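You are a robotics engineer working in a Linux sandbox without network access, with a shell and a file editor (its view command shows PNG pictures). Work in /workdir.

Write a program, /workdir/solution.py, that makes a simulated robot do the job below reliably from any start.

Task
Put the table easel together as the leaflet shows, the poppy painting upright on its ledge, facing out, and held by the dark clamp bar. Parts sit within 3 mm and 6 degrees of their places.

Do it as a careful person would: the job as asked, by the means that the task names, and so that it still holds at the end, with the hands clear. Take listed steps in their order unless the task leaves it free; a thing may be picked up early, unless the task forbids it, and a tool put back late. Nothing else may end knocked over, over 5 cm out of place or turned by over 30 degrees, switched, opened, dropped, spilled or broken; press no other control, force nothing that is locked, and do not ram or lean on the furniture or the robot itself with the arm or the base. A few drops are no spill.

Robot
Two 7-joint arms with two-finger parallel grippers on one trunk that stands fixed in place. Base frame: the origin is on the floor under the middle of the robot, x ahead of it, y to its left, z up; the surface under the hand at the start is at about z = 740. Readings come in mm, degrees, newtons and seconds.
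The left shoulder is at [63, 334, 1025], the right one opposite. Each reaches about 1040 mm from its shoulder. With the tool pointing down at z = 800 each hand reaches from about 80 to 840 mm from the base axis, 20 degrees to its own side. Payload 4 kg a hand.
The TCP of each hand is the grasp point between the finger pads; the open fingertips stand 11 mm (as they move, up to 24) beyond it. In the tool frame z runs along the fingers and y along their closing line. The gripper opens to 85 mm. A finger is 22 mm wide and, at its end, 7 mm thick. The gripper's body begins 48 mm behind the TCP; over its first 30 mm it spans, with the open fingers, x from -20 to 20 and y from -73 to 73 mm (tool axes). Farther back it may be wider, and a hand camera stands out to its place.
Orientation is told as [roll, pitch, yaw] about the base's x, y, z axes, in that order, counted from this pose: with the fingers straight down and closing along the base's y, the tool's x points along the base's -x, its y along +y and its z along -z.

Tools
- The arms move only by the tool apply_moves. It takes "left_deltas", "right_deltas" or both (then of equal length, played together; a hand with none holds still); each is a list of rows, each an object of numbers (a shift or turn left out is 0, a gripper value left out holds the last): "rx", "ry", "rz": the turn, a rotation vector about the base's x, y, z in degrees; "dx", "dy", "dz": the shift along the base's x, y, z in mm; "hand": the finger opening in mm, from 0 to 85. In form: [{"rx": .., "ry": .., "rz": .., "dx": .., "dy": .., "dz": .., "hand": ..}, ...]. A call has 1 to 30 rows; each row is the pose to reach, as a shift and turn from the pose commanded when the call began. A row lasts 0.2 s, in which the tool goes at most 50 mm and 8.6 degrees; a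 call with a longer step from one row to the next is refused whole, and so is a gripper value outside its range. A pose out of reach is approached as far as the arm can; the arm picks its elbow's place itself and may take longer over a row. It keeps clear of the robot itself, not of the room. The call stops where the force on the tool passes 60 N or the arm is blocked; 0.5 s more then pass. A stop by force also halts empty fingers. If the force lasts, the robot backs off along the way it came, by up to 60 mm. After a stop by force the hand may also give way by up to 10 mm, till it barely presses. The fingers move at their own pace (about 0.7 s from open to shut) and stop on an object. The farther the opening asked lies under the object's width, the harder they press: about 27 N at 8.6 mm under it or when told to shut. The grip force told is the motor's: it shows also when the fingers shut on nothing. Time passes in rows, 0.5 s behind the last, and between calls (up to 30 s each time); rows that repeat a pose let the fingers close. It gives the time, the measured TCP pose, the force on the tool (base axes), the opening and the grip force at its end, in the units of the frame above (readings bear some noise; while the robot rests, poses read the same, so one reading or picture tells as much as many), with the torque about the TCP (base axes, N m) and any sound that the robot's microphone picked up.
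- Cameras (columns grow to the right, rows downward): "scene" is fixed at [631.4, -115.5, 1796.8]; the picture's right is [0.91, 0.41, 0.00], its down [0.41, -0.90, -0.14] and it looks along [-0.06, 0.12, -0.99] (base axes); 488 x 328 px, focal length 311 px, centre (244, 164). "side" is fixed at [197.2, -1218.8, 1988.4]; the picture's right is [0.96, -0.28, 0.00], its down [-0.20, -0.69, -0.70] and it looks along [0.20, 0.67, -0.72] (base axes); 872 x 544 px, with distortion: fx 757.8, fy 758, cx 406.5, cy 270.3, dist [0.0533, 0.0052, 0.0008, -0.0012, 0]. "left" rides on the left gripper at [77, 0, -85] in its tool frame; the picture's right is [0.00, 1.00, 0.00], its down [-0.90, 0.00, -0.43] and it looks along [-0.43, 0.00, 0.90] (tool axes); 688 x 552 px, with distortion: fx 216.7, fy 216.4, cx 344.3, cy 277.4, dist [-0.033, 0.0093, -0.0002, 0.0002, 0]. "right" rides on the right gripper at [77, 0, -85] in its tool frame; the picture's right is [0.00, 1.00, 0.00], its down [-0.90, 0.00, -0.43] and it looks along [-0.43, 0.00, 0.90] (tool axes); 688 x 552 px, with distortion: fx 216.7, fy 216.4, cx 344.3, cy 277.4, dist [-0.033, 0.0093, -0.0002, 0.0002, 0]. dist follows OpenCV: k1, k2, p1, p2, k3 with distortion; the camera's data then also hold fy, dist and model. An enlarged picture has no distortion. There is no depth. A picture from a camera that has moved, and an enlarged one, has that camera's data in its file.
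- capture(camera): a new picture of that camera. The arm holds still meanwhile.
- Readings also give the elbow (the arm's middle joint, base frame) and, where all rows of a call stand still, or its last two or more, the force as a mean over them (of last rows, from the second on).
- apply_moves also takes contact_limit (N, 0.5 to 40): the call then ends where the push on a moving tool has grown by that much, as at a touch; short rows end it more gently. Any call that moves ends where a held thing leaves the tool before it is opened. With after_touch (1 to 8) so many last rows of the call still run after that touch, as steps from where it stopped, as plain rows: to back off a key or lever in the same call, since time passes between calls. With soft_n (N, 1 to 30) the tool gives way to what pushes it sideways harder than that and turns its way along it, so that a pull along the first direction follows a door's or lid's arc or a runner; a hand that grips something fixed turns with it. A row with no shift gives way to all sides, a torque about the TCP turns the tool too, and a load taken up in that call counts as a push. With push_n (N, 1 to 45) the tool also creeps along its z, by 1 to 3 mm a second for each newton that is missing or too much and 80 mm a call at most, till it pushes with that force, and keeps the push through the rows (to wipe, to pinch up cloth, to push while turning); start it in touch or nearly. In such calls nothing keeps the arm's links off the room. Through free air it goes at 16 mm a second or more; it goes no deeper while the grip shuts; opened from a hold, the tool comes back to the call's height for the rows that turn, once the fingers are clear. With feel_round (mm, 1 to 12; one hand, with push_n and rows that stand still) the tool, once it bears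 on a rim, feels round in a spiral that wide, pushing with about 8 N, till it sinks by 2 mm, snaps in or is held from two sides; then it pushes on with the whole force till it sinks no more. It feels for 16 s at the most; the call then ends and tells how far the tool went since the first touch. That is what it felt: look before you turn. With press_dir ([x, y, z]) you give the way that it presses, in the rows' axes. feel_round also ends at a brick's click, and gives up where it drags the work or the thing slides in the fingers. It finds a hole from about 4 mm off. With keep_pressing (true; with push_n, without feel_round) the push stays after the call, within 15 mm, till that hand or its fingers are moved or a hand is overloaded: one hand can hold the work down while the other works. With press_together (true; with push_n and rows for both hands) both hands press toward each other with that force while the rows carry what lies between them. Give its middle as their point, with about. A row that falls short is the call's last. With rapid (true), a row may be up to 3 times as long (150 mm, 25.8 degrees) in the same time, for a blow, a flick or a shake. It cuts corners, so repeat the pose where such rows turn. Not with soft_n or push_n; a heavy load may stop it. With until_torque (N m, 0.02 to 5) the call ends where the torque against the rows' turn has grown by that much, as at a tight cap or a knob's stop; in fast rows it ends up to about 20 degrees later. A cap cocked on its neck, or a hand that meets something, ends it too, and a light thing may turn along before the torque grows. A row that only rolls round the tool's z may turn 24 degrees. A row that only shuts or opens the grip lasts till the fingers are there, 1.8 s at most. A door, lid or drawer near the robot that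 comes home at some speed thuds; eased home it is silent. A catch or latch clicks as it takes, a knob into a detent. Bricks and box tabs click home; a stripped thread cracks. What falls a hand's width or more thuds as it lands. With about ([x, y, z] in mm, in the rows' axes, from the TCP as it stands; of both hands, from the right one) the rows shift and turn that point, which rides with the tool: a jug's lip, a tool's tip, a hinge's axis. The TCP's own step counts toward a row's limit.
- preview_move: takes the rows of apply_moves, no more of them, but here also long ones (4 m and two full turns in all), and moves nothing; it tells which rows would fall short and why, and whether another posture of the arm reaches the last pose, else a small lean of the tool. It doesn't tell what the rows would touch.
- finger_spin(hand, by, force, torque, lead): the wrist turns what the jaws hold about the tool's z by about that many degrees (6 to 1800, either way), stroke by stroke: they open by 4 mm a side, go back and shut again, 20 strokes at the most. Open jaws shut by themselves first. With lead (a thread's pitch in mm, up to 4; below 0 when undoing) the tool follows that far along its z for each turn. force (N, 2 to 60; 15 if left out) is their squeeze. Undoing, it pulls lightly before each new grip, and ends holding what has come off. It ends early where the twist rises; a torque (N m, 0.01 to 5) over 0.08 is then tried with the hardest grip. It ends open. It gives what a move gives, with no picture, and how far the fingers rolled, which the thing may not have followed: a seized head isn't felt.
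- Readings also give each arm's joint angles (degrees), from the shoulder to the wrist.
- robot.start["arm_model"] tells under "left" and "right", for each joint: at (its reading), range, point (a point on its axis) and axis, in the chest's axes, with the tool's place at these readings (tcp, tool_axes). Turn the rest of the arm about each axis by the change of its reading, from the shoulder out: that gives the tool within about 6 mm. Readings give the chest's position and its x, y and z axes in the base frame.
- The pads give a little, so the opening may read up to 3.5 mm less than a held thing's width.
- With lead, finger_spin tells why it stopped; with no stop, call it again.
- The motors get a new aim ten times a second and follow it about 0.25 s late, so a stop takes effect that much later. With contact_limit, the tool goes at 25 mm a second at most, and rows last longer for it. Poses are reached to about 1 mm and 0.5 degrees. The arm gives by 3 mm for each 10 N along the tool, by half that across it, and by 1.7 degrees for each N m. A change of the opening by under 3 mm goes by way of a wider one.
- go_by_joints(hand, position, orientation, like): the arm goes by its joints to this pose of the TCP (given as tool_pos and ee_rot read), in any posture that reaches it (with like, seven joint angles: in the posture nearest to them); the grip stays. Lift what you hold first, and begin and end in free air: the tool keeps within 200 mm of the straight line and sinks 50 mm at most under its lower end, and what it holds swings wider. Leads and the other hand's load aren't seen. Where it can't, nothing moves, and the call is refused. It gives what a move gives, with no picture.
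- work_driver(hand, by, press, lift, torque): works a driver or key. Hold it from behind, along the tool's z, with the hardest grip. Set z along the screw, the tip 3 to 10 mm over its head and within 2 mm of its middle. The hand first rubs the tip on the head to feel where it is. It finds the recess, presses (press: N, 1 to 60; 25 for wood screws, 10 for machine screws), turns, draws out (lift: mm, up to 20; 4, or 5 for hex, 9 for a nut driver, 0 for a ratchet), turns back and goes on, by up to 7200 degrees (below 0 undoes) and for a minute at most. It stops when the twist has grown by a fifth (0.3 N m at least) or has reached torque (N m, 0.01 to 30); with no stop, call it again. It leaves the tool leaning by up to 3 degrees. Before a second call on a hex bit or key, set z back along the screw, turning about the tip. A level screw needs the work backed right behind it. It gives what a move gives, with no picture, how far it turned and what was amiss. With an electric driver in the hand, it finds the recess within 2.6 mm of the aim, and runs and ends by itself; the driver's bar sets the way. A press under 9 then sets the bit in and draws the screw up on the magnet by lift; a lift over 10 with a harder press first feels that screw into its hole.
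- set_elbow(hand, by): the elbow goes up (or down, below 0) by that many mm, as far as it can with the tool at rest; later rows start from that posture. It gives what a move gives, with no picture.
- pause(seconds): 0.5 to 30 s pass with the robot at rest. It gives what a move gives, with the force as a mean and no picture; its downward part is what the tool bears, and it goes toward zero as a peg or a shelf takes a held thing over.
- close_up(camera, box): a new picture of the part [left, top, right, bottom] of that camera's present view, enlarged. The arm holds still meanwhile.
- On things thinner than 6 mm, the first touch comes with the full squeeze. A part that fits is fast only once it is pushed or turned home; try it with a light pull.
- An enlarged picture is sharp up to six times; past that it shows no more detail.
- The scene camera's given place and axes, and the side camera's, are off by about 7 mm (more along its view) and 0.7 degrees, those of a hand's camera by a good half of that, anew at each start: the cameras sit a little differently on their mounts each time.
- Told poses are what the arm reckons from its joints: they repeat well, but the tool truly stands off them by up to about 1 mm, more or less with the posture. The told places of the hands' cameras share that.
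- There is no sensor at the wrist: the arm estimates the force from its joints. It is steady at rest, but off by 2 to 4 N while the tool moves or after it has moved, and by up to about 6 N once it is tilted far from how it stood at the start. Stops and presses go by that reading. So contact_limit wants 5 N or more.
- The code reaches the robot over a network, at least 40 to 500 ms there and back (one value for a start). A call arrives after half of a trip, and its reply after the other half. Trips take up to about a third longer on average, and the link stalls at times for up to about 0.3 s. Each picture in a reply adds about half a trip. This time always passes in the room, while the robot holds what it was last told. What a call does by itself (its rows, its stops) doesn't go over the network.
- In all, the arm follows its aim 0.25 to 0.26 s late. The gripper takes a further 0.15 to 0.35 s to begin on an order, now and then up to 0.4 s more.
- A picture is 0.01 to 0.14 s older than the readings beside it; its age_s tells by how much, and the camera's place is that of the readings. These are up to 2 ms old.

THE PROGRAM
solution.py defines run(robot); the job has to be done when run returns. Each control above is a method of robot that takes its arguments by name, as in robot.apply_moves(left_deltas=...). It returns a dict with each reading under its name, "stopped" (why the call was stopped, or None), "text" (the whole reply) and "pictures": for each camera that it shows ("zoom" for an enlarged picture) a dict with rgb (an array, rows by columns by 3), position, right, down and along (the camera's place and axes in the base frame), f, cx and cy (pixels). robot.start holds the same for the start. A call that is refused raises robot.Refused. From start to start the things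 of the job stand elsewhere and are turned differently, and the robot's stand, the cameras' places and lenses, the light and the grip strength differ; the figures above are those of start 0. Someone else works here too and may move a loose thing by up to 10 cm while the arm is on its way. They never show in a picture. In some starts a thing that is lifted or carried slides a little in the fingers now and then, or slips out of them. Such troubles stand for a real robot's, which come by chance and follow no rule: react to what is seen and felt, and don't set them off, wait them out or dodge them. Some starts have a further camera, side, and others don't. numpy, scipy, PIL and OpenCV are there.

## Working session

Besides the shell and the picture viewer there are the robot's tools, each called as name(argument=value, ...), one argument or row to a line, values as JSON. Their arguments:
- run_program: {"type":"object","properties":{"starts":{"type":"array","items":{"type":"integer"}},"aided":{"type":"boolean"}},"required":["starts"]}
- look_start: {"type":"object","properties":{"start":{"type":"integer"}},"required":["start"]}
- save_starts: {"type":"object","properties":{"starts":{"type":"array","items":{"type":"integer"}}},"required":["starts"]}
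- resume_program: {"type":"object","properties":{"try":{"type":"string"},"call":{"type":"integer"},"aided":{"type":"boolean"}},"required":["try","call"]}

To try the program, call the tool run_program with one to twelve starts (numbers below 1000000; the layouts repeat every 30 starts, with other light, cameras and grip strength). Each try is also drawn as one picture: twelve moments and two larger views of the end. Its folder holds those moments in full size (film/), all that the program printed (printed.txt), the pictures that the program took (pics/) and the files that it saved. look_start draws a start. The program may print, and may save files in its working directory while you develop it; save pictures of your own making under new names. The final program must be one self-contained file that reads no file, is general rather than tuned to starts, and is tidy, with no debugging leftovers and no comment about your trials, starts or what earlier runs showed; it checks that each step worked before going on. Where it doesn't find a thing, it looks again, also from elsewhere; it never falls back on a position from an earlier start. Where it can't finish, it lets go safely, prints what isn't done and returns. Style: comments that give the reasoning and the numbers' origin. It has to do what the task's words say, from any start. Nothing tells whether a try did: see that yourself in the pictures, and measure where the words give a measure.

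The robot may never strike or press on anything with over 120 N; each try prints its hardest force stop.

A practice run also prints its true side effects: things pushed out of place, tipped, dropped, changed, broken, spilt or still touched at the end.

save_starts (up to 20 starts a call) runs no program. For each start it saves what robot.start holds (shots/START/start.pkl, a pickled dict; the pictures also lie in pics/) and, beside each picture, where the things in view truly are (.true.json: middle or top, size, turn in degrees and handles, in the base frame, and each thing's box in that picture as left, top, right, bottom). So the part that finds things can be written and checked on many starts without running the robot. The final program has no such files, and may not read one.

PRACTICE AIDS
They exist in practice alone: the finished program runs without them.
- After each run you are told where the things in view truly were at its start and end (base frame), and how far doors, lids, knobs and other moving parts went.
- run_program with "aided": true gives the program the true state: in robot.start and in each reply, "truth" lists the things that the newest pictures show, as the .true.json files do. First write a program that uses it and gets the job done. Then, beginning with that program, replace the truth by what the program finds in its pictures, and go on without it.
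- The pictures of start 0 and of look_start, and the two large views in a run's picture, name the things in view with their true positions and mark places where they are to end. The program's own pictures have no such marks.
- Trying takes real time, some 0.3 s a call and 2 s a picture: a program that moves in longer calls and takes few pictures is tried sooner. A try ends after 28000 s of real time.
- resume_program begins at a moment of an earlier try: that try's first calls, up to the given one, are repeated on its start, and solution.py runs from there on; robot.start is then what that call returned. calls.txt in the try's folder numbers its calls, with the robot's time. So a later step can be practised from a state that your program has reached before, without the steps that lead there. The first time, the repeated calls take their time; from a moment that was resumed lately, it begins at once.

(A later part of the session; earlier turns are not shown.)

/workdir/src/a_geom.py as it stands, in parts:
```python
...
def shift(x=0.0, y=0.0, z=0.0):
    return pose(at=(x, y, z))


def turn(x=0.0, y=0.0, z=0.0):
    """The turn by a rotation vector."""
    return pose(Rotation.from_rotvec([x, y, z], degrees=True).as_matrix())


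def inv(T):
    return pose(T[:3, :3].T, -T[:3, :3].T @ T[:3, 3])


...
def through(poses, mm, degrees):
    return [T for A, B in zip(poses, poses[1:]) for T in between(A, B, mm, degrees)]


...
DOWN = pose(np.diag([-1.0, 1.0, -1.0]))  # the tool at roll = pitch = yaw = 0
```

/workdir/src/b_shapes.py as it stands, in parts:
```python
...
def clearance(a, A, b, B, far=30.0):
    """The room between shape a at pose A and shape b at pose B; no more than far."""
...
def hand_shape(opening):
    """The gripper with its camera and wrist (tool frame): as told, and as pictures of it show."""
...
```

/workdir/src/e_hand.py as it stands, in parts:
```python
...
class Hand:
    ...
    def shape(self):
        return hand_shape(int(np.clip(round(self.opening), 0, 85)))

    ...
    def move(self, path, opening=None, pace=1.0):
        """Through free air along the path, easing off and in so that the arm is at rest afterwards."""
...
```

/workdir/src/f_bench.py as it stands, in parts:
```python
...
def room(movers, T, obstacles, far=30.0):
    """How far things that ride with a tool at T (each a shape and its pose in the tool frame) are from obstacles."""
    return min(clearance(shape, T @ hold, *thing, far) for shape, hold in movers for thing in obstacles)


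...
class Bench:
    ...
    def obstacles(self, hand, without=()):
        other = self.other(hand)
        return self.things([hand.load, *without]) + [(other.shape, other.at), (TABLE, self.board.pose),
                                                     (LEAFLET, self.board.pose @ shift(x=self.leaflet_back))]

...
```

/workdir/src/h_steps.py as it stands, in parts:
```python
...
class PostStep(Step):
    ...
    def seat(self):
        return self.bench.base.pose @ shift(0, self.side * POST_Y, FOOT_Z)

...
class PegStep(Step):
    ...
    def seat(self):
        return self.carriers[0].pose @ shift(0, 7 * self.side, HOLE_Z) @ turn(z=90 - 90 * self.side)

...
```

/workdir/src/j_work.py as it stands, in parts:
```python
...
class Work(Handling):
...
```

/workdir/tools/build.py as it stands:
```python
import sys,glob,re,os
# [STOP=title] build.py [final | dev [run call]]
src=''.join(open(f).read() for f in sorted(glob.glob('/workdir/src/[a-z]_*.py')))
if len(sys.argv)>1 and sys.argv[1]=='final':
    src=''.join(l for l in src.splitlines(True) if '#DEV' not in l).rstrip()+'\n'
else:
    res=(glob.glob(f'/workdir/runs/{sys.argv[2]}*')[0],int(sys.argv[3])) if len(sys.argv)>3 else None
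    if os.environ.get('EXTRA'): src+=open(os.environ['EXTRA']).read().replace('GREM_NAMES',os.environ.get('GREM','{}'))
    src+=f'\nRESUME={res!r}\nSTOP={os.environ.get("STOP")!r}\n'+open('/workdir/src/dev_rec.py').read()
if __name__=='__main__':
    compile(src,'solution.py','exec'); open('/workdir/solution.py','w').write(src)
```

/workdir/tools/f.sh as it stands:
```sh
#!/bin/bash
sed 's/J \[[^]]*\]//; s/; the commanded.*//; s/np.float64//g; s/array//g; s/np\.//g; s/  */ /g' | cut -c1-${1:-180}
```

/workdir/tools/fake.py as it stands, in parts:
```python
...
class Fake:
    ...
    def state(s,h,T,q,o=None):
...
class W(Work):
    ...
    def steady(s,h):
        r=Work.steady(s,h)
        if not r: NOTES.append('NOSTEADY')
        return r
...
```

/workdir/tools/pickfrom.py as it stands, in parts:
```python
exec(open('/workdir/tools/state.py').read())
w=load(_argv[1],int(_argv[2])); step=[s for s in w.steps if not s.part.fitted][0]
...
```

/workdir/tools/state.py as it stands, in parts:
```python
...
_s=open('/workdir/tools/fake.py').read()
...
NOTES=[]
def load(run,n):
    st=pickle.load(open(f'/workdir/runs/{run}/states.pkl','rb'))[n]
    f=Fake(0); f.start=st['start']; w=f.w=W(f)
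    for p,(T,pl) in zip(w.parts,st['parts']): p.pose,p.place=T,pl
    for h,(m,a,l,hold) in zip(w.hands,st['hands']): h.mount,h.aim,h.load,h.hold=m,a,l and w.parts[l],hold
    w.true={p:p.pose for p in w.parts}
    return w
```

View /workdir/runs/045_start134/film.png

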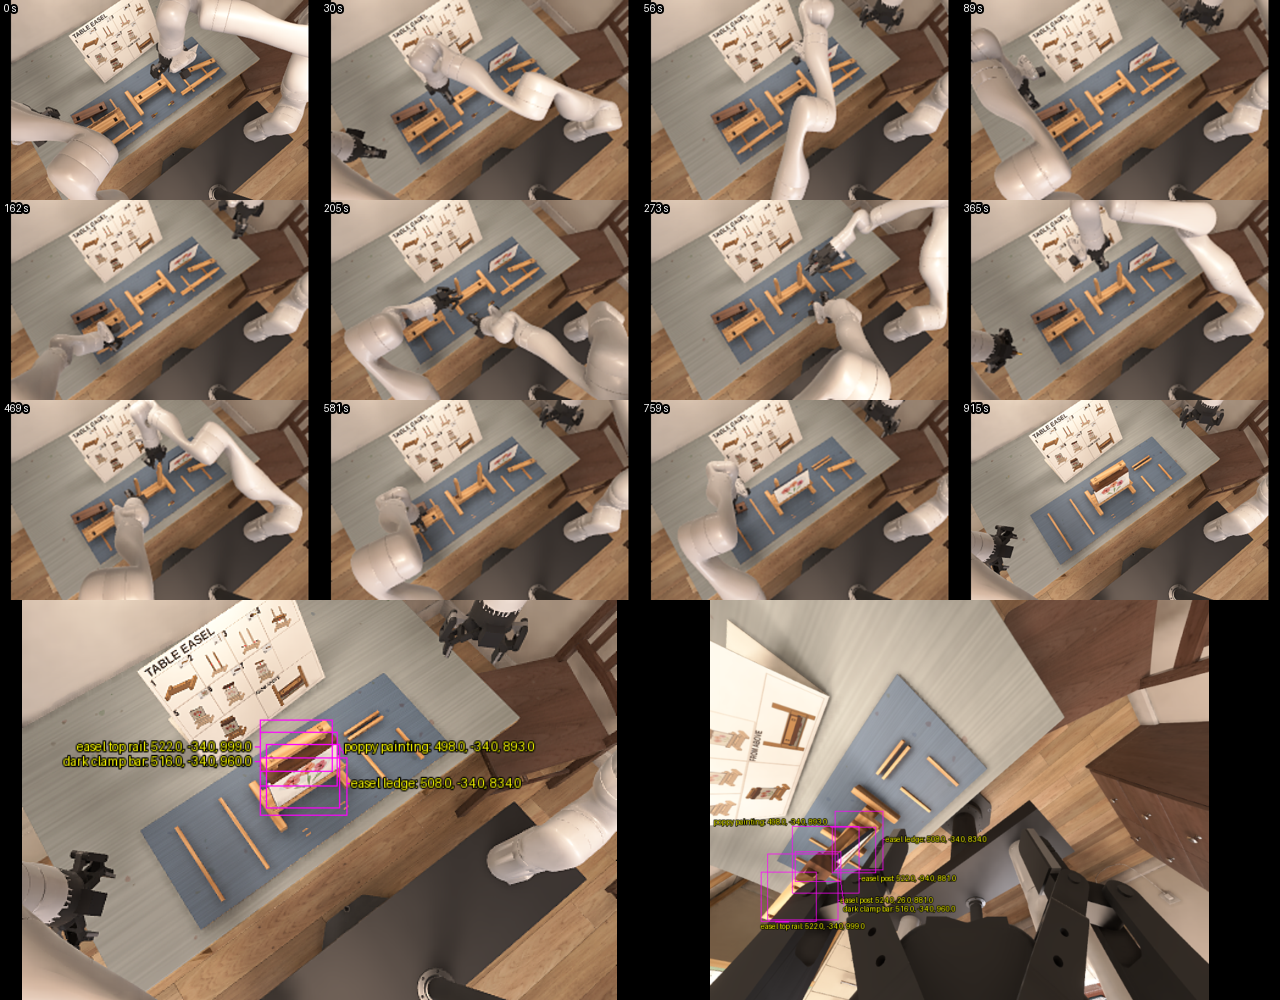

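```bash
cd /workdir && cp solution.py final_045.py && cat src/d_kin.py && cat > solution.py <<'EOF'
def run(robot):
    print(robot.start['text'])
    for c in ('scene', 'right', 'left'):
        robot.capture(camera=c)
EOF
```

```text
# ---------------------------------------------------------------------------
# The arm's kinematics, to choose postures that stay clear of the joint limits
# ---------------------------------------------------------------------------

EASY = 12.0  # the highest strain (see Chain.strain) that a planned posture may have


def wound_up(q):
    """Which rows of joint angles have the shoulder or the wrist turned over, as they get by degrees in long use."""
    return (np.abs(q[:, 0]) > 90) | (np.abs(q[:, 2]) > 110) | (np.abs(q[:, 4]) > 90) | (q[:, 5] < 0)


class Chain:
    def __init__(self, model, chest):
        self.zero = np.array(model["at"], float)
        self.low, self.high = np.array(model["range"], float).T
        self.points = apply(chest, model["point"])
        self.axes = unit(model["axis"]) @ chest[:3, :3].T
        axes = Rotation.from_matrix(np.array(model["tool_axes"]).T).as_matrix()
        self.tool = chest @ pose(axes, model["tcp"])
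        self.cross = np.array([np.cross(np.eye(3), a) for a in self.axes])

    def forward(self, q):
        """For rows of joint angles: tool poses, joint points and joint axes."""
        angle = np.radians(q - self.zero)[:, :, None, None]
        turns = np.eye(3) + np.sin(angle) * self.cross + (1 - np.cos(angle)) * (self.cross @ self.cross)
        R, t = np.tile(np.eye(3), (len(q), 1, 1)), np.zeros((len(q), 3))
        points, axes = [], []
        for i in range(7):
            points.append(R @ self.points[i] + t)
            axes.append(R @ self.axes[i])
            R = R @ turns[:, i]
            t = points[-1] - R @ self.points[i]
        T = np.tile(np.eye(4), (len(q), 1, 1))
        T[:, :3, :3], T[:, :3, 3] = R, t
        return T @ self.tool, np.stack(points, 1), np.stack(axes, 1)

    def solve(self, goal, q, rounds):
        """Damped least squares from each row of q; gives the angles and which rows got there."""
        for _ in range(rounds):
            T, points, axes = self.forward(q)
            # 300 mm (the wrist-to-tool length) weigh as much as one radian.
            miss = np.c_[(goal[:3, 3] - T[:, :3, 3]) / 300,
                         np.radians(rotvec(goal[:3, :3] @ T[:, :3, :3].transpose(0, 2, 1)))]
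            Jt = np.concatenate([np.cross(axes, T[:, None, :3, 3] - points) / 300, axes], 2)
            step = (Jt @ np.linalg.solve(Jt.transpose(0, 2, 1) @ Jt + 1e-3 * np.eye(6), miss[..., None]))[..., 0]
            step /= np.maximum(1, np.abs(step).max(1, keepdims=True) / 0.5)
            q = np.clip(q + np.degrees(step), self.low, self.high)
        return q, np.linalg.norm(miss, axis=1) < 0.01

    def strain(self, q):
        """Grows near joint limits and the straight wrist, and with a low or inward elbow."""
        room = np.minimum(q - self.low, self.high - q)
        elbow = self.forward(q)[1][:, 3]
        outward = elbow[:, 1] * np.sign(self.points[0, 1])
        return ((np.maximum(0, 1 - room / 30) ** 2).sum(1) * 10
                + np.maximum(0, 1 - q[:, 5] / 25) ** 2 * 6
                + np.maximum(0, 1 - (elbow[:, 2] - self.points[1, 2]) / 400) ** 2 * 5
                + np.maximum(0, 1 - outward / 330) ** 2 * 5)

    def raised(self, T, level):
        """The tool lifted to that height, and drawn in where the arm (735 mm to the wrist) would all but stretch."""
        rise = max(0, level - T[2, 3])
        wrist = apply(T, (0, 0, -310)) + (0, 0, rise) - self.points[1]
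        beyond = np.linalg.norm(wrist[:2]) - np.sqrt(max(0, 690 ** 2 - wrist[2] ** 2))
        return shift(*-np.clip(beyond, 0, 0.7 * rise) * unit(wrist[:2]), rise) @ T

    def postures(self, path):
        """Postures at path[0] from which the whole path can be followed, with their strain, best first."""
        seeds = np.array([[a, 35, b, 90, 0, 70, c]
                          for a, b in ((-40, -60), (0, -30), (20, 0), (40, 30), (80, 60))
                          for c in (-120, 0, 120)], float)
        first, ok = self.solve(path[0], seeds, 30)
        first = first[ok & ~wound_up(first)]
        worst = self.follow(first, path) if len(first) else np.zeros(0)
        order = [i for i in np.argsort(worst) if np.isfinite(worst[i])]
        return first[order], worst[order]

    def manages(self, path, limit=EASY):
        return (self.postures(path)[1] < limit).any()

    def follow(self, q, path):
        """Tracks a path from each row of q, as the arm does. Gives the worst strains (inf where it falls short)."""
        worst, at_first = np.zeros(len(q)), self.strain(q)
        for T in through(path, 60, 15):
            q, ok = self.solve(T, q, 4)
            strain = self.strain(q)
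            at_first = np.minimum(at_first, strain)  # getting out of a strained posture is no strain
            worst = np.where(ok, np.maximum(worst, strain * (strain > at_first + 1)), np.inf)
            if np.isinf(worst).all():
                break
        return np.maximum(worst, self.strain(q))
```

resume_program(
  try="045_start134",
  call=131,
)

```text
start 134: the program ran to its end; ended at 305 s after 3 calls; force stops 1, the hardest at 60 N; side effects: easel peg left is still touched; picture: runs/046_start134/film.png
truly, at the start (base frame, mm): easel post middle [420.0, 219.0, 763.0], turned 86.0 degrees; easel peg middle [415.0, 16.0, 755.0], turned -164.0 degrees; easel post middle [420.0, -289.0, 763.0], turned 94.0 degrees; easel peg middle [415.0, -86.0, 755.0], turned -164.0 degrees; easel ledge middle [520.0, 248.0, 770.0], turned 89.0 degrees; poppy painting middle [565.0, -275.0, 808.0], turned -90.0 degrees; dark clamp bar middle [613.0, 274.0, 763.0], turned 81.0 degrees; easel top rail middle [488.0, -348.0, 763.0], turned -102.0 degrees; easel base middle [525.0, -35.0, 767.0], turned -90.0 degrees; table easel drawing board middle [520.0, -35.0, 751.0], turned -90.0 degrees
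truly, at the end (base frame, mm): easel post middle [526.0, 26.0, 881.0], turned 89.0 degrees; easel peg middle [526.0, 66.0, 815.0], turned 180.0 degrees; easel post middle [524.0, -93.0, 881.0], turned 89.0 degrees; easel peg middle [415.0, -86.0, 755.0], turned -164.0 degrees; easel ledge middle [520.0, 248.0, 770.0], turned 89.0 degrees; poppy painting middle [565.0, -274.0, 808.0], turned -90.0 degrees; dark clamp bar middle [613.0, 274.0, 763.0], turned 81.0 degrees; easel top rail middle [488.0, -348.0, 763.0], turned -102.0 degrees; easel base middle [525.0, -33.0, 767.0], turned -91.0 degrees; table easel drawing board middle [520.0, -35.0, 751.0], turned -90.0 degrees; table easel leaflet middle [835.0, -70.0, 873.0], turned -84.0 degrees
clock: 303.7
left_tool_pos: [517.4, 83.8, 835.6]
left_ee_rot: [25.1, -11.7, -96.5]
left_contact_force: [1.2, 0.7, 0.6]
left_wrist_torque: [-0.08, 0.25, -0.01]
left_opening: 13.9
left_gripper_force: 22.0
left_joint angles: [26.5, 31.7, -1.4, 118.6, -9.2, 2.3, -104.5]
left_elbow: [260.0, 236.1, 1383.0]
right_tool_pos: [597.4, -173.7, 883.8]
right_ee_rot: [3.6, -12.0, 173.4]
right_contact_force: [0.4, -1.2, 0.0]
right_wrist_torque: [0.08, 0.09, 0.05]
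right_opening: 45.2
right_gripper_force: 0.2
right_joint angles: [6.1, 53.6, -23.0, 56.8, 15.8, 84.9, -31.7]
right_elbow: [396.1, -299.8, 1276.1]
right joints allow a turn about the tool's z of: [170.0, -230.0]
chest position: [0.1, -0.3, 1024.9]
chest axes: [[1.0, 0.0001, 0.0], [-0.0001, 1.0, 0.0002], [0.0, -0.0002, 1.0]]
stops so far: 1, the hardest at 60 N
stopped in row 11 (right hand): the force on the tool passed its limit at 60 N (the readings are from after the stop); the commanded pose is now the measured one
```

```bash
cd /workdir && ls runs/046_start134/pics && python3 -c "
import cv2,glob,numpy as np
f=sorted(glob.glob('runs/046_start134/pics/*.png'))[-3:]
ims=[cv2.imread(x) for x in f]; ims=[cv2.resize(i,(int(i.shape[1]*552/i.shape[0]),552)) for i in ims]
cv2.imwrite('v/m.png',np.hstack(ims))"
```

```text
160_scene.json
160_scene.png
161_right.json
161_right.png
162_left.json
162_left.png
```

View /workdir/v/m.png

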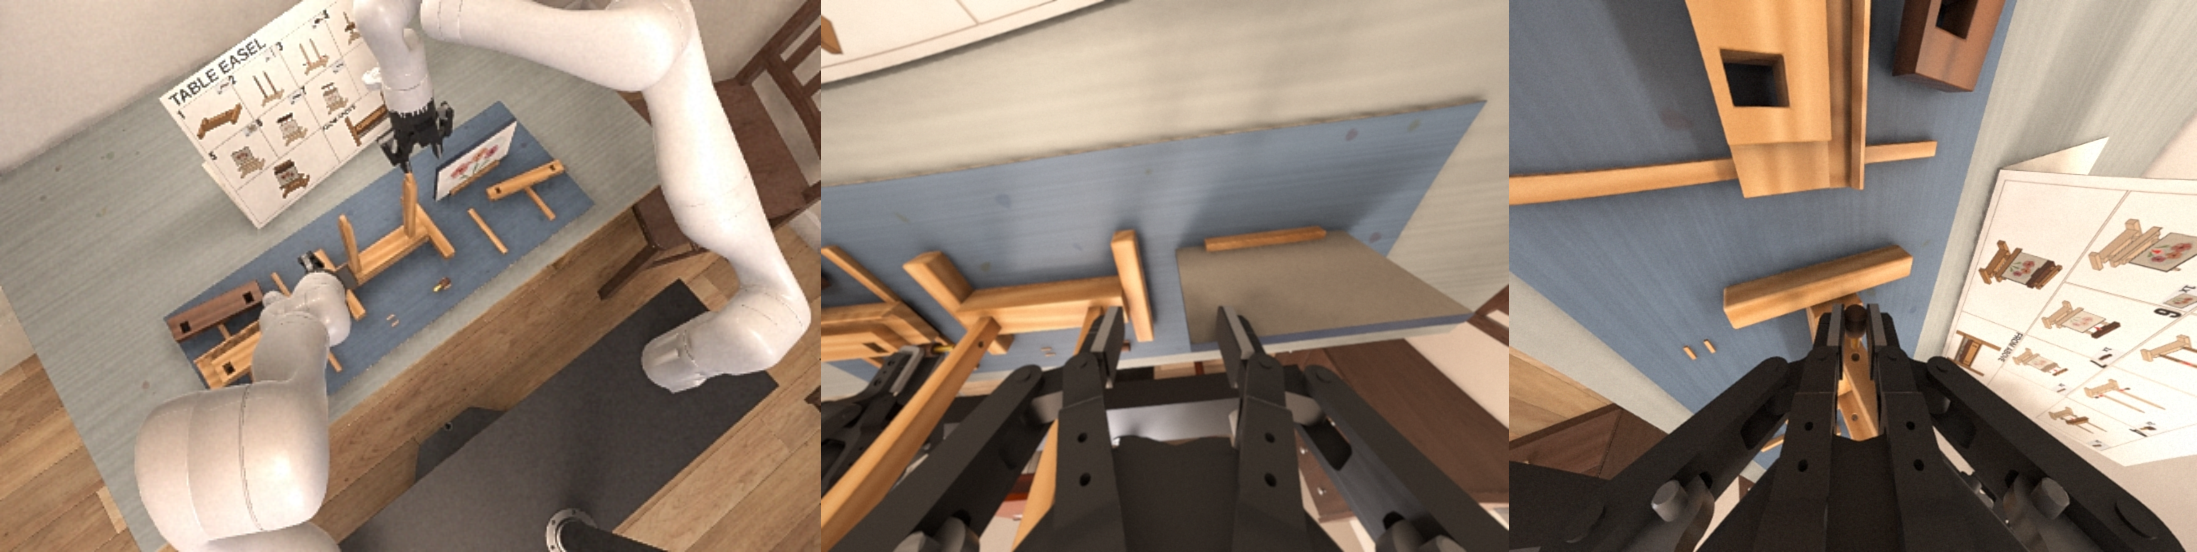

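resume_program(
  try="045_start134",
  call=129,
)

```text
start 134: the program ran to its end; ended at 302 s after 3 calls; force stops 0; side effects: easel peg left is still touched; picture: runs/047_start134/film.png
truly, at the start (base frame, mm): easel post middle [420.0, 219.0, 763.0], turned 86.0 degrees; easel peg middle [415.0, 16.0, 755.0], turned -164.0 degrees; easel post middle [420.0, -289.0, 763.0], turned 94.0 degrees; easel peg middle [415.0, -86.0, 755.0], turned -164.0 degrees; easel ledge middle [520.0, 248.0, 770.0], turned 89.0 degrees; poppy painting middle [565.0, -275.0, 808.0], turned -90.0 degrees; dark clamp bar middle [613.0, 274.0, 763.0], turned 81.0 degrees; easel top rail middle [488.0, -348.0, 763.0], turned -102.0 degrees; easel base middle [525.0, -35.0, 767.0], turned -90.0 degrees; table easel drawing board middle [520.0, -35.0, 751.0], turned -90.0 degrees
truly, at the end (base frame, mm): easel post middle [526.0, 26.0, 881.0], turned 89.0 degrees; easel peg middle [526.0, 66.0, 815.0], turned 180.0 degrees; easel post middle [524.0, -93.0, 881.0], turned 89.0 degrees; easel peg middle [415.0, -86.0, 755.0], turned -164.0 degrees; easel ledge middle [520.0, 248.0, 770.0], turned 88.0 degrees; poppy painting middle [565.0, -275.0, 808.0], turned -90.0 degrees; dark clamp bar middle [613.0, 274.0, 763.0], turned 81.0 degrees; easel top rail middle [488.0, -348.0, 763.0], turned -102.0 degrees; easel base middle [525.0, -33.0, 767.0], turned -91.0 degrees; table easel drawing board middle [520.0, -35.0, 751.0], turned -90.0 degrees; table easel leaflet middle [835.0, -70.0, 873.0], turned -84.0 degrees
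clock: 300.1
left_tool_pos: [517.3, 84.0, 835.4]
left_ee_rot: [25.1, -11.7, -96.5]
left_contact_force: [-1.8, 0.4, 1.0]
left_wrist_torque: [-0.13, -0.16, 0.19]
left_opening: 13.9
left_gripper_force: 22.0
left_joint angles: [26.5, 31.7, -1.4, 118.6, -9.2, 2.3, -104.5]
left_elbow: [260.0, 236.1, 1383.0]
right_tool_pos: [442.3, -405.5, 1088.2]
right_ee_rot: [-0.2, 0.1, 134.9]
right_contact_force: [0.4, 1.3, 0.1]
right_wrist_torque: [-0.4, 0.15, 0.03]
right_opening: 85.2
right_gripper_force: 0.2
right_joint angles: [-24.1, 11.3, -15.9, 86.5, 3.0, 82.4, -37.0]
right_elbow: [131.1, -367.8, 1438.1]
left joints allow a turn about the tool's z of: [360.0, -140.0]
chest position: [0.1, -0.1, 1024.9]
chest axes: [[1.0, 0.0, 0.0], [0.0, 1.0, 0.0], [0.0, 0.0, 1.0]]
```

```bash
cd /workdir && cat tools/fake.py tools/state.py tools/lost.py
```

```text
# planning-only rehearsal with a kinematic stand-in for the robot: fake.py layouts...
exec(open('/workdir/tools/dev.py').read())
VERB='-v' in sys.argv
if not VERB: log=lambda *a,**k:(NOTES.append('A' if a[5] is not None else 'a') if a[0]=='aside' else print(*a) if a[0]=='scoop' and a[4] is not None else None)
DEV.compare=lambda *a,**k:None
def rest(shape,c,yaw,B):
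    best=None
    pts=shape.cloud-shape.middle
    for rx in np.arange(-8,8.1,1):
        for ry in np.arange(-30,31,2):
            R=turn(z=yaw)@turn(rx,ry,0); p=apply(R,pts)+np.r_[c[:2],0]-B[:3,3]*(1,1,0)
            h=np.full(len(p),-8.0)
            for s in BOARD.solids:
                m=((p[:,:2]>s.min(0)[:2])&(p[:,:2]<s.max(0)[:2])).all(1); h[m]=np.maximum(h[m],s[:,2].max())
            z=(h-p[:,2]).max()
            if best is None or z<best[0]-1e-6: best=(z,R)
    return shift(c[0],c[1],B[2,3]+best[0])@best[1]@shift(*-shape.middle)
class Fake:
    class Refused(Exception): pass
    def __init__(s,n):
        s.start=pickle.load(open(f'/workdir/shots/{n%30}/start.pkl','rb')); s.t=0; s.calls=0; s.minroom=99; s.maxstrain=0
    def state(s,h,T,q,o=None):
        r={f'{h.name}_tool_pos':T[:3,3],f'{h.name}_ee_rot':Rotation.from_matrix((T@DOWN)[:3,:3]).as_euler('xyz',degrees=True),f'{h.name}_joint angles':q[0],'stopped':None}
        if o is not None:
            w=0
            if o==0 and s.w.painting.pose is None: w=10
            elif o==0:
                for p in s.w.parts[1:]:
                    if p.pose is None: continue
                    ys=np.arange(-h.opening/2,h.opening/2,.25); pts=np.array([(x,y,z) for x in (-10,-5,0,5,10) for z in (fingertip(h.opening-10)-.3,fingertip(h.opening)-6) for y in ys])
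                    m=p.shape.distance(apply(inv(p.pose)@T,pts))<0
                    if m.any(): w=max(w,np.ptp(pts[m,1]))
            r[f'{h.name}_opening']=o or w; r[f'{h.name}_gripper_force']=0 if o else 25
        if VERB: print('  ',h.name[0],T[:3,3].round(),r[f'{h.name}_ee_rot'].round(),q[0].round(),r.get(f'{h.name}_opening',''))
        return r
    def go(s,kw):
        h=s.w.hands['left_deltas' in kw]; rows=kw[h.name+'_deltas']; q=h.joints; good=True; last=np.zeros(6); st=0
        for r in rows:
            g=np.array([r[k] for k in('dx','dy','dz','rx','ry','rz')]); n=int(1+max(np.linalg.norm((g-last)[:3])/50,np.linalg.norm((g-last)[3:])/9))
            for i in range(1,n+1):
                T=moved(h.aim,last+(g-last)*i/n); q,ok=h.chain.solve(T,q,4); good&=ok[0]; st=max(st,h.chain.strain(q)[0])
            last=g
        return h,T,q,good,rows,st
    def apply_moves(s,**kw):
        h,T,q,good,rows,st=s.go(kw); s.t+=len(rows)*.2+1; s.calls+=1; s.maxstrain=max(s.maxstrain,st)
        if not good: NOTES.append('SHORT')
        return s.state(h,T,q,rows[-1].get('hand'))
    def preview_move(s,**kw): return {'text':'' if s.go(kw)[3] else 'fall short'}
    def go_by_joints(s,hand,position,orientation,like):
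        h=s.w.hands[hand=='left']; s.t+=6; NOTES.append('gbj')
        return s.state(h,pose(Rotation.from_euler('xyz',orientation,degrees=True).as_matrix(),position)@DOWN,np.array([like]))
def fit(views,guesses,*a): return [Sighting(g.pose,1.0,500) for g in guesses]
def shows_poppies(*a): return True
class V: hand=None; camera=np.eye(4); place=staticmethod(lambda:0)
class W(Work):
    def view(s,*a): return V
    def find_base(s,v): s.base.pose=s.true[s.base]
    def lose(s,p): s.true[p]=p.pose; Work.lose(s,p)
    def align_board(s,v): s.board.pose=s.true[s.board]
    def review(s,*a): return False
    def search(s,p,*a): p.pose=s.true[p]
    def face(s,*a):
        r=Work.face(s,*a)
        if not r and s.painting.pose is not None: NOTES.append('NOFACE')
        return r
    def steady(s,h):
        r=Work.steady(s,h)
        if not r: NOTES.append('NOSTEADY')
        return r
    def put_in(s,step,**k): NOTES.append('|'+''.join(x[:2] for x in step.title.split())); _put_in(s,step,**k)
    def survey(s): _survey(s)
    def pick(s,step): return _pick(s,step)
    def recover(s,*a,**k): _recover(s,*a,**k)
class R: n=0
DEV.rec=R
for n in [int(a) for a in sys.argv[1:] if a.isdigit()]:
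    NOTES=[]; f=Fake(n); w=f.w=W(f); t=truth(n); t0=time.time()
    get=lambda name:[x for x in t if x['name'].endswith(name)][0]
    E=shift(*get('base')['centre'][:2],748); B=shift(-5)@E
    w.true={w.base:E,w.board:B,w.painting:E@shift(40,-240)}
    for k,sd in enumerate((1,-1)):
        w.true[w.posts[k]]=E@shift(-105,125*sd,15)@turn(x=-90*sd); w.true[w.pegs[k]]=E@shift(-110,51*sd,7)@turn(z=90-90*sd)
    for p in (w.ledge,w.clamp,w.rail):
        x=get(p.name); w.true[p]=rest(p.shape,np.array(x['centre']),x['yaw']+90,B)
    if os.environ.get('TWEAK'): exec(os.environ['TWEAK'])
    try: w.assemble(); res='ok'
    except (Setback,Impasse) as e: res=f'FAIL {e}'
    except Exception: traceback.print_exc(); res='CRASH'
    w.stand_back()
    print(n,res,f't={f.t:.0f} calls={f.calls} strain={f.maxstrain:.1f} cpu={time.time()-t0:.0f}',' '.join(NOTES),flush=True)
# exec this; load('041_start121', 91) gives a Work on the stand-in robot in that state
import sys
_argv=sys.argv; sys.argv=[a for a in sys.argv if not a.isdigit()]
_s=open('/workdir/tools/fake.py').read()
exec(_s[:_s.index('for n in [int(a)')])
NOTES=[]
def load(run,n):
    st=pickle.load(open(f'/workdir/runs/{run}/states.pkl','rb'))[n]
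    f=Fake(0); f.start=st['start']; w=f.w=W(f)
    for p,(T,pl) in zip(w.parts,st['parts']): p.pose,p.place=T,pl
    for h,(m,a,l,hold) in zip(w.hands,st['hands']): h.mount,h.aim,h.load,h.hold=m,a,l and w.parts[l],hold
    w.true={p:p.pose for p in w.parts}
    return w

_first_put_in = Work.put_in
def _lost_put_in(w, step):
    if not hasattr(w, 'began'):
        w.began = True
        for h in w.hands: h.aim = h.at
        w.lose(step.part)
        raise Setback('resumed')
    _first_put_in(w, step)
Work.put_in = _lost_put_in
```

```bash
cd /workdir && cat > /tmp/s.py <<'EOF'
exec(open('/workdir/tools/state.py').read())
import textwrap
_setup=_s[_s.index('    NOTES=[]'):_s.index("    if os.environ.get('TWEAK')")]
n=14; exec(textwrap.dedent(_setup))
for p in w.parts: p.pose=w.true[p]
w.base.pose=shift(525,-33,748)@turn(z=-1)
for s in w.steps[:2]: s.part.pose=s.seat(); s.part.place=inv(w.base.pose)@s.part.pose
R_,L_=w.hands
R_.readings.update({'right_tool_pos':[442.3, -405.5, 1088.2],'right_ee_rot':[-0.2, 0.1, 134.9],'right_joint angles':[-24.1, 11.3, -15.9, 86.5, 3.0, 82.4, -37.0],'left_tool_pos':[517.3, 84.0, 835.4],'left_ee_rot':[25.1, -11.7, -96.5],'left_opening':13.9})
for h in w.hands: h.aim=h.at
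_play=Hand.play
def play(h,poses,opening=None,**k):
    for i,T in enumerate(through([h.aim]+poses,48,8.3)):
        print(i+1,T[:3,3].round(),Rotation.from_matrix((T@DOWN)[:3,:3]).as_euler('xyz',degrees=True).round(),[(p.name,round(c,1)) for p in w.parts if (c:=clearance(hand_shape(45),T,p.shape,p.pose))<30], round(room([(hand_shape(85),np.eye(4))],T,w.obstacles(h)),1))
    print()
    return _play(h,poses,opening,**k)
Hand.play=play
w.steady(R_)
EOF
OMP_NUM_THREADS=1 python3 /tmp/s.py | sed 's/np.float64//g' | head -32
```

```text
1 [ 446. -398. 1084.] [  0.  -0. 136.] [] 30.0
2 [ 459. -377. 1072.] [  1.  -1. 140.] [] 30.0
3 [ 480. -342. 1052.] [  2.  -3. 145.] [] 30.0
4 [ 501. -306. 1032.] [  2.  -5. 151.] [] 30.0
5 [ 521. -270. 1012.] [  3.  -7. 157.] [] 30.0
6 [ 542. -235.  992.] [  2.  -9. 163.] [] 30.0
7 [ 563. -199.  972.] [  2. -11. 168.] [] 30.0
8 [ 584. -164.  952.] [  1. -13. 174.] [] 30.0
9 [ 600. -135.  927.] [  0. -15. 179.] [] 30.0
10 [ 600. -135.  882.] [  0. -15. 179.] [('painting', (15.7))] 13.6
11 [ 600. -135.  854.] [  0. -15. 179.] [('painting', (15.7))] 13.6
12 [ 600. -135.  840.] [  0. -15. 179.] [('painting', (15.7))] 13.3
13 [ 600. -135.  836.] [  0. -15. 179.] [('painting', (15.7))] 13.6
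14 [ 600. -135.  831.] [  0. -15. 179.] [('painting', (15.7))] 13.7
15 [ 600. -135.  831.] [  0. -15. 179.] [('painting', (15.7))] 13.7

1 [ 599. -135.  826.] [  0. -15. 179.] [('base', (29.0)), ('painting', (15.7))] 12.4
2 [ 598. -135.  822.] [  0. -15. 179.] [('base', (24.2)), ('painting', (15.5))] 11.3
3 [ 596. -135.  817.] [  0. -15. 179.] [('base', (19.3)), ('painting', (14.6))] 10.5
4 [ 595. -135.  812.] [  0. -15. 179.] [('base', (14.5)), ('post', (24.2)), ('painting', (13.6))] 9.2
5 [ 594. -135.  807.] [  0. -15. 179.] [('base', (11.5)), ('post', (23.6)), ('painting', (12.3))] 8.4
6 [ 593. -135.  802.] [  0. -15. 179.] [('base', (11.5)), ('post', (22.3)), ('painting', (11.7))] 7.2
7 [ 591. -135.  798.] [  0. -15. 179.] [('drawing board', (26.0)), ('base', (11.5)), ('post', (21.0)), ('painting', (10.7))] 5.9
8 [ 590. -135.  793.] [  0. -15. 179.] [('drawing board', (21.2)), ('base', (11.5)), ('post', (20.3)), ('painting', (9.4))] 5.3
9 [ 589. -135.  788.] [  0. -15. 179.] [('drawing board', (16.4)), ('base', (11.5)), ('post', (19.0)), ('painting', (8.7))] 4.0
10 [ 587. -135.  783.] [  0. -15. 179.] [('drawing board', (11.5)), ('base', (11.5)), ('post', (18.1)), ('painting', (7.5))] 2.7
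11 [ 587. -135.  783.] [  0. -15. 179.] [('drawing board', (11.5)), ('base', (11.5)), ('post', (18.1)), ('painting', (7.5))] 2.7

1 [ 587. -135.  783.] [  0. -15. 179.] [('drawing board', (11.5)), ('base', (11.5)), ('post', (18.1)), ('painting', (7.5))] 2.7
2 [ 587. -135.  783.] [  0. -15. 179.] [('drawing board', (11.5)), ('base', (11.5)), ('post', (18.1)), ('painting', (7.5))] 2.7
3 [ 587. -135.  783.] [  0. -15. 179.] [('drawing board', (11.5)), ('base', (11.5)), ('post', (18.1)), ('painting', (7.5))] 2.7
```

```bash
cd /workdir && cat >> /tmp/s.py <<'EOF'
EOF
sed -i 's/^    print()$/    print(); pickle.dump(through([h.aim]+poses,48,8.3),open("\/tmp\/path%d.pkl"%len(poses),"wb"))/' /tmp/s.py; OMP_NUM_THREADS=1 python3 /tmp/s.py >/dev/null; cat final_045.py > solution.py; cat >> solution.py <<'EOF'

def run(robot):
    import pickle
    st=pickle.load(open('/workdir/shots/14/start.pkl','rb'))
    r={**st,**{k:v for k,v in robot.start.items() if k not in ('pictures','arm_model')}}
    h=Hand(robot,r,'right'); P=pickle.load(open('/tmp/path15.pkl','rb')); home=h.at
    def say(tag,s): print(tag,s and s[:40],r['clock'],r['right_tool_pos'],r['right_ee_rot'],r['right_joint angles'],r['right_contact_force'],[l for l in r['text'].split('\n') if 'sound' in l or 'hear' in l])
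    for k in (15,):
        s=h.play(P[:k],45); say(k,s)
        robot.capture(camera='right')
        h.move([P[7],home],85,0.5); say('back',None)
    for k,T in enumerate(P[:12]):
        s=h.play([T],45); say(k+1,s)
EOF
```

```text
(no output)
```

resume_program(
  try="045_start134",
  call=129,
)

```text
start 134: the program ran to its end; ended at 325 s after 15 calls; force stops 0; side effects: easel peg left is still touched; picture: runs/048_start134/film.png
truly, at the start (base frame, mm): easel post middle [420.0, 219.0, 763.0], turned 86.0 degrees; easel peg middle [415.0, 16.0, 755.0], turned -164.0 degrees; easel post middle [420.0, -289.0, 763.0], turned 94.0 degrees; easel peg middle [415.0, -86.0, 755.0], turned -164.0 degrees; easel ledge middle [520.0, 248.0, 770.0], turned 89.0 degrees; poppy painting middle [565.0, -275.0, 808.0], turned -90.0 degrees; dark clamp bar middle [613.0, 274.0, 763.0], turned 81.0 degrees; easel top rail middle [488.0, -348.0, 763.0], turned -102.0 degrees; easel base middle [525.0, -35.0, 767.0], turned -90.0 degrees; table easel drawing board middle [520.0, -35.0, 751.0], turned -90.0 degrees
truly, at the end (base frame, mm): easel post middle [526.0, 26.0, 881.0], turned 89.0 degrees; easel peg middle [527.0, 66.0, 815.0], turned 180.0 degrees; easel post middle [524.0, -93.0, 881.0], turned 89.0 degrees; easel peg middle [415.0, -86.0, 755.0], turned -164.0 degrees; easel ledge middle [520.0, 248.0, 770.0], turned 88.0 degrees; poppy painting middle [565.0, -275.0, 808.0], turned -90.0 degrees; dark clamp bar middle [613.0, 274.0, 763.0], turned 81.0 degrees; easel top rail middle [488.0, -348.0, 763.0], turned -102.0 degrees; easel base middle [525.0, -33.0, 767.0], turned -91.0 degrees; table easel drawing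 board middle [520.0, -35.0, 751.0], turned -90.0 degrees; table easel leaflet middle [835.0, -70.0, 873.0], turned -84.0 degrees
15 None 304.0 [600.4, -135.1, 830.8] [0.1, -15.2, 179.0] [7.7, 61.1, -25.9, 52.4, 16.4, 84.1, -28.5] [1.6, -0.3, 0.8] []
back None 310.2 [441.9, -405.1, 1087.9] [-0.2, 0.1, 135.2] [-25.0, 11.4, -17.1, 86.6, 3.3, 82.4, -36.9] [0.6, -0.8, -1.8] []
1 None 311.8 [446.4, -398.1, 1084.0] [0.4, -0.3, 136.2] [-23.8, 12.4, -17.5, 86.0, 3.9, 82.7, -37.7] [0.3, 1.4, -0.3] []
2 None 312.8 [459.0, -376.8, 1071.9] [1.0, -1.2, 139.5] [-20.9, 14.9, -18.8, 85.3, 4.8, 82.1, -38.6] [-2.3, 1.1, 1.5] []
3 None 313.9 [479.8, -341.2, 1052.3] [1.7, -3.3, 145.3] [-17.6, 19.9, -22.5, 82.7, 6.8, 82.4, -39.7] [-0.1, -0.1, 1.7] []
4 None 314.9 [500.5, -305.9, 1031.9] [2.3, -5.1, 151.0] [-12.7, 25.1, -23.7, 79.5, 8.6, 82.9, -39.9] [0.2, -0.5, -0.1] []
5 None 316.0 [521.2, -269.9, 1012.2] [3.2, -7.1, 156.7] [-7.4, 30.9, -24.4, 74.5, 10.5, 84.7, -39.5] [-0.8, 1.1, 0.3] []
6 None 317.0 [542.3, -234.9, 992.4] [2.4, -9.2, 162.6] [-3.5, 36.6, -25.2, 69.1, 11.4, 86.2, -37.3] [-0.9, 0.2, 0.3] []
7 None 318.8 [563.5, -199.3, 973.4] [1.9, -11.1, 168.2] [0.9, 42.8, -25.6, 61.8, 12.5, 89.1, -34.8] [2.0, 0.7, -0.7] []
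8 None 319.9 [584.4, -164.3, 953.1] [0.9, -13.5, 174.2] [5.2, 49.8, -25.9, 52.3, 13.5, 93.5, -31.1] [0.7, -0.7, 0.4] []
9 None 321.1 [600.0, -136.3, 927.7] [0.1, -15.2, 178.8] [8.8, 56.1, -25.8, 44.2, 14.4, 96.6, -27.7] [2.1, 0.3, 0.4] []
10 None 322.3 [600.8, -135.7, 881.9] [0.1, -15.1, 178.8] [7.7, 58.3, -27.2, 48.8, 16.2, 90.4, -28.7] [0.8, -0.5, 1.4] []
11 None 323.5 [600.1, -136.1, 854.9] [0.1, -15.1, 178.8] [7.5, 59.6, -26.7, 51.2, 16.4, 86.7, -28.8] [0.7, -0.7, 0.3] []
12 None 324.5 [600.8, -135.9, 840.9] [0.1, -15.1, 178.8] [7.6, 60.5, -26.4, 51.8, 16.6, 85.2, -28.8] [0.3, -2.1, 0.8] []
```

```bash
cd /workdir && STOP='left peg' python3 tools/build.py dev
```

```text
(no output)
```

run_program(
  starts=[134],
  aided=true,
)

```text
start 134: the program ran to its end; ended at 490 s after 202 calls; force stops 1, the hardest at 65 N; side effects: none; picture: runs/049_start134/film.png
truly, at the start (base frame, mm): easel post middle [420.0, 219.0, 763.0], turned 86.0 degrees; easel peg middle [415.0, 16.0, 755.0], turned -164.0 degrees; easel post middle [420.0, -289.0, 763.0], turned 94.0 degrees; easel peg middle [415.0, -86.0, 755.0], turned -164.0 degrees; easel ledge middle [520.0, 248.0, 770.0], turned 89.0 degrees; poppy painting middle [565.0, -275.0, 808.0], turned -90.0 degrees; dark clamp bar middle [613.0, 274.0, 763.0], turned 81.0 degrees; easel top rail middle [488.0, -348.0, 763.0], turned -102.0 degrees; easel base middle [525.0, -35.0, 767.0], turned -90.0 degrees; table easel drawing board middle [520.0, -35.0, 751.0], turned -90.0 degrees
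truly, at the end (base frame, mm): easel post middle [525.0, 25.0, 881.0], turned 89.0 degrees; easel peg middle [525.0, 33.0, 814.0], turned 166.0 degrees; easel post middle [525.0, -95.0, 881.0], turned 90.0 degrees; easel peg middle [415.0, -86.0, 755.0], turned -164.0 degrees; easel ledge middle [520.0, 248.0, 770.0], turned 89.0 degrees; poppy painting middle [565.0, -273.0, 808.0], turned -90.0 degrees; dark clamp bar middle [613.0, 274.0, 763.0], turned 81.0 degrees; easel top rail middle [488.0, -348.0, 763.0], turned -102.0 degrees
The left peg: the right arm fell short.
cpu 211 real 675
```

```bash
cd /workdir && grep -n 'painting\|fell short\|stopped in row\|^board' runs/049_start134/dev.txt | cut -c1-250 | head -50
```

```text
21:board [519.98 -34.98 748.51] 0.75 1383
49:   cand painting [ 564.59 -275.31  809.06] 0.9 396 0.3
50:   cand painting [ 564.59 -275.31  809.06] 0.9 396 0.3
51:   cand painting [ 562.45 -281.91  791.36] 0.43 304 -18.0
52:   cand painting [ 568.42 -287.79  810.98] 0.45 380 -4.8
53:   cand painting [728.51  44.45 808.5 ] 0.92 268 -0.0
54:   cand painting [731.65  44.35 808.72] 0.82 268 0.1
55:   cand painting [725.98  52.53 811.71] 0.67 277 -0.4
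56:   cand painting [735.8   34.56 808.26] 0.82 249 0.7
57:found painting [728.51  44.45 808.5 ] [-5.23 -0.93  1.67] (0.92, 268) err [163.51 319.45   0.5 ]
80:board [519.76 -35.53 748.51] 0.94 129
95:review painting [728.51  44.45 808.5 ] [-5.23 -0.93  1.67] (0.0, 0) err [163.51 319.45   0.5 ]
120:   #77 t=194.9 l apply [525.0, 39.3, 846.9] [0.5, -60.3, -91.2] F [1.7, -1.5, 2.8] o 20.1 21.2 J [5, 52, 4, 102, -79, 65, -28] {'contact_limit': 6.0} stopped in row 4 (left hand): the force on the tool changed by as much as was asked; the command
154:   #110 t=259.5 r apply [524.4, -110.7, 858.7] [0.3, -59.9, 88.2] F [-2.0, 0.4, -0.7] o 20.1 22.6 J [-37, 64, -51, 102, -26, 34, -62] {'contact_limit': 10} stopped in row 6 (right hand): the force on the tool changed by as much as was asked; the 
155:   #111 t=261.0 r apply [524.2, -110.4, 857.4] [0.3, -59.5, 88.4] F [-1.7, 1.0, -1.9] o 20.1 21.5 J [-36, 64, -51, 102, -26, 34, -62] {'contact_limit': 10} stopped in row 3 (right hand): the force on the tool changed by as much as was asked; the 
157:   #113 t=264.2 r apply [524.1, -109.3, 845.7] [-1.0, -60.5, 90.0] F [0.5, 0.9, 1.2] o 20.1 21.9 J [-36, 66, -51, 102, -26, 33, -60] {'contact_limit': 6.0} stopped in row 4 (right hand): the force on the tool changed by as much as was asked; the 
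177:   #134 t=305.4 r apply [599.0, -168.7, 881.9] [4.4, -12.3, 174.5] F [-1.6, 0.9, -2.5] o 45.2 0.1 J [0, 59, -43, 54, 32, 90, -40]  stops so far: 1, the hardest at 65 N stopped in row 11 (right hand): the force on the tool passed its limit at 65 N
179:The left peg: the right arm fell short.
189:board [519.82 -34.82 748.51] 0.84 458
192:review painting [727.95  44.22 808.17] [-4.11 -1.42  2.24] (0.42, 463) err [162.95 317.22   0.17]
196:   cand painting [737.64 -25.39 800.72] 0.5 476 0.1
197:   cand painting [739.94 -40.91 804.63] 0.61 436 3.9
198:   cand painting [738.95 -40.66 800.9 ] 0.62 442 -0.4
199:   cand painting [733.95 -30.32 806.34] 0.5 456 5.7
200:   cand painting [746.4  -32.3  794.13] 0.5 467 -11.6
201:   cand painting [748.11 -79.98 800.15] 0.66 359 -1.1
202:   cand painting [738.98 -40.67 800.85] 0.61 442 -0.4
203:   cand painting [731.1   35.92 814.14] 0.64 429 7.9
204:   cand painting [ 672.82 -100.24  758.86] 0.47 328 -0.0
205:   cand painting [ 676.2  -102.33  745.25] 0.38 267 -17.2
206:   cand painting [ 676.46 -112.08  746.7 ] 0.4 248 -15.5
207:   cand painting [389.77  61.06 740.61] 0.44 240 -15.0
208:   cand painting [ 672.71 -100.42  759.18] 0.47 327 0.0
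209:   cand painting [670.55 -81.37 750.84] 0.44 243 -3.4
210:   cand painting [670.9  -79.94 748.28] 0.44 242 -7.8
211:   cand painting [659.96  34.7  747.56] 0.4 327 -9.0
212:   cand painting [772.99 -43.46 763.46] 0.31 496 -10.3
213:   cand painting [780.81 -48.86 747.14] 0.39 496 -22.1
214:   cand painting [734.84 -43.18 791.7 ] 0.36 477 7.6
215:   cand painting [784.52 -75.88 745.68] 0.44 463 -21.5
216:   cand painting [744.68 -43.8  779.15] 0.36 475 0.8
217:   cand painting [773.06 -52.02 771.5 ] 0.51 480 5.0
218:   cand painting [772.88 -72.65 765.68] 0.47 428 -7.0
219:   cand painting [775.75 -43.61 766.58] 0.54 496 -8.9
220:   cand painting [772.02 -38.47 775.02] 0.37 470 0.4
221:   cand painting [768.85 -35.81 781.22] 0.36 458 3.4
222:   cand painting [774.31 -46.48 771.25] 0.38 469 -15.8
223:   cand painting [758.77 -29.35 778.14] 0.38 496 -9.2
224:   cand painting [763.19 -27.87 785.48] 0.46 471 8.2
225:   cand painting [760.07 -34.8  780.84] 0.48 496 -4.3
```

```bash
cd /workdir && export OMP_NUM_THREADS=1 && cat > /tmp/p.py <<'EOF'
def _st(w): 
    _survey(w); raise SystemExit
Work.survey=_st
EOF
PATCH=/tmp/p.py timeout 500 python3 tools/replay.py 049_start134 scene 2>&1 | grep 'found' | cut -c1-200; ls v/r_*
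```

```text
found ledge [519.59 247.85 770.66] [  0.04  -0.05 178.45] (0.9, 898) err [-0.41 -0.15  0.66]
found post [ 419.59 -289.05  763.59] [   0.14  126.91 -127.62] (0.97, 481) err [-0.41 -0.05  0.59]
found post [419.96 219.29 763.72] [-90.05   0.05  -0.02] (0.97, 485) err [-0.04  0.29  0.72]
found painting [728.51  44.45 808.5 ] [-5.23 -0.93  1.67] (0.92, 268) err [163.51 319.45   0.5 ]
found clamp bar [613.17 274.22 763.61] [  0.2   -2.34 171.15] (0.98, 553) err [0.17 0.22 0.61]
found top rail [ 487.64 -348.37  763.96] [ -0.1   -0.04 -12.24] (0.99, 434) err [-0.36 -0.37  0.96]
found peg [414.75  15.91 755.15] [-0.17 -0.05  0.18] (0.95, 188) err [-0.25 -0.09  0.15]
found peg [414.56 -86.89 755.06] [   0.06   -0.37 -179.96] (0.92, 188) err [-0.44 -0.89  0.06]
v/r_045_scene.png
v/r_053_scene.png
```

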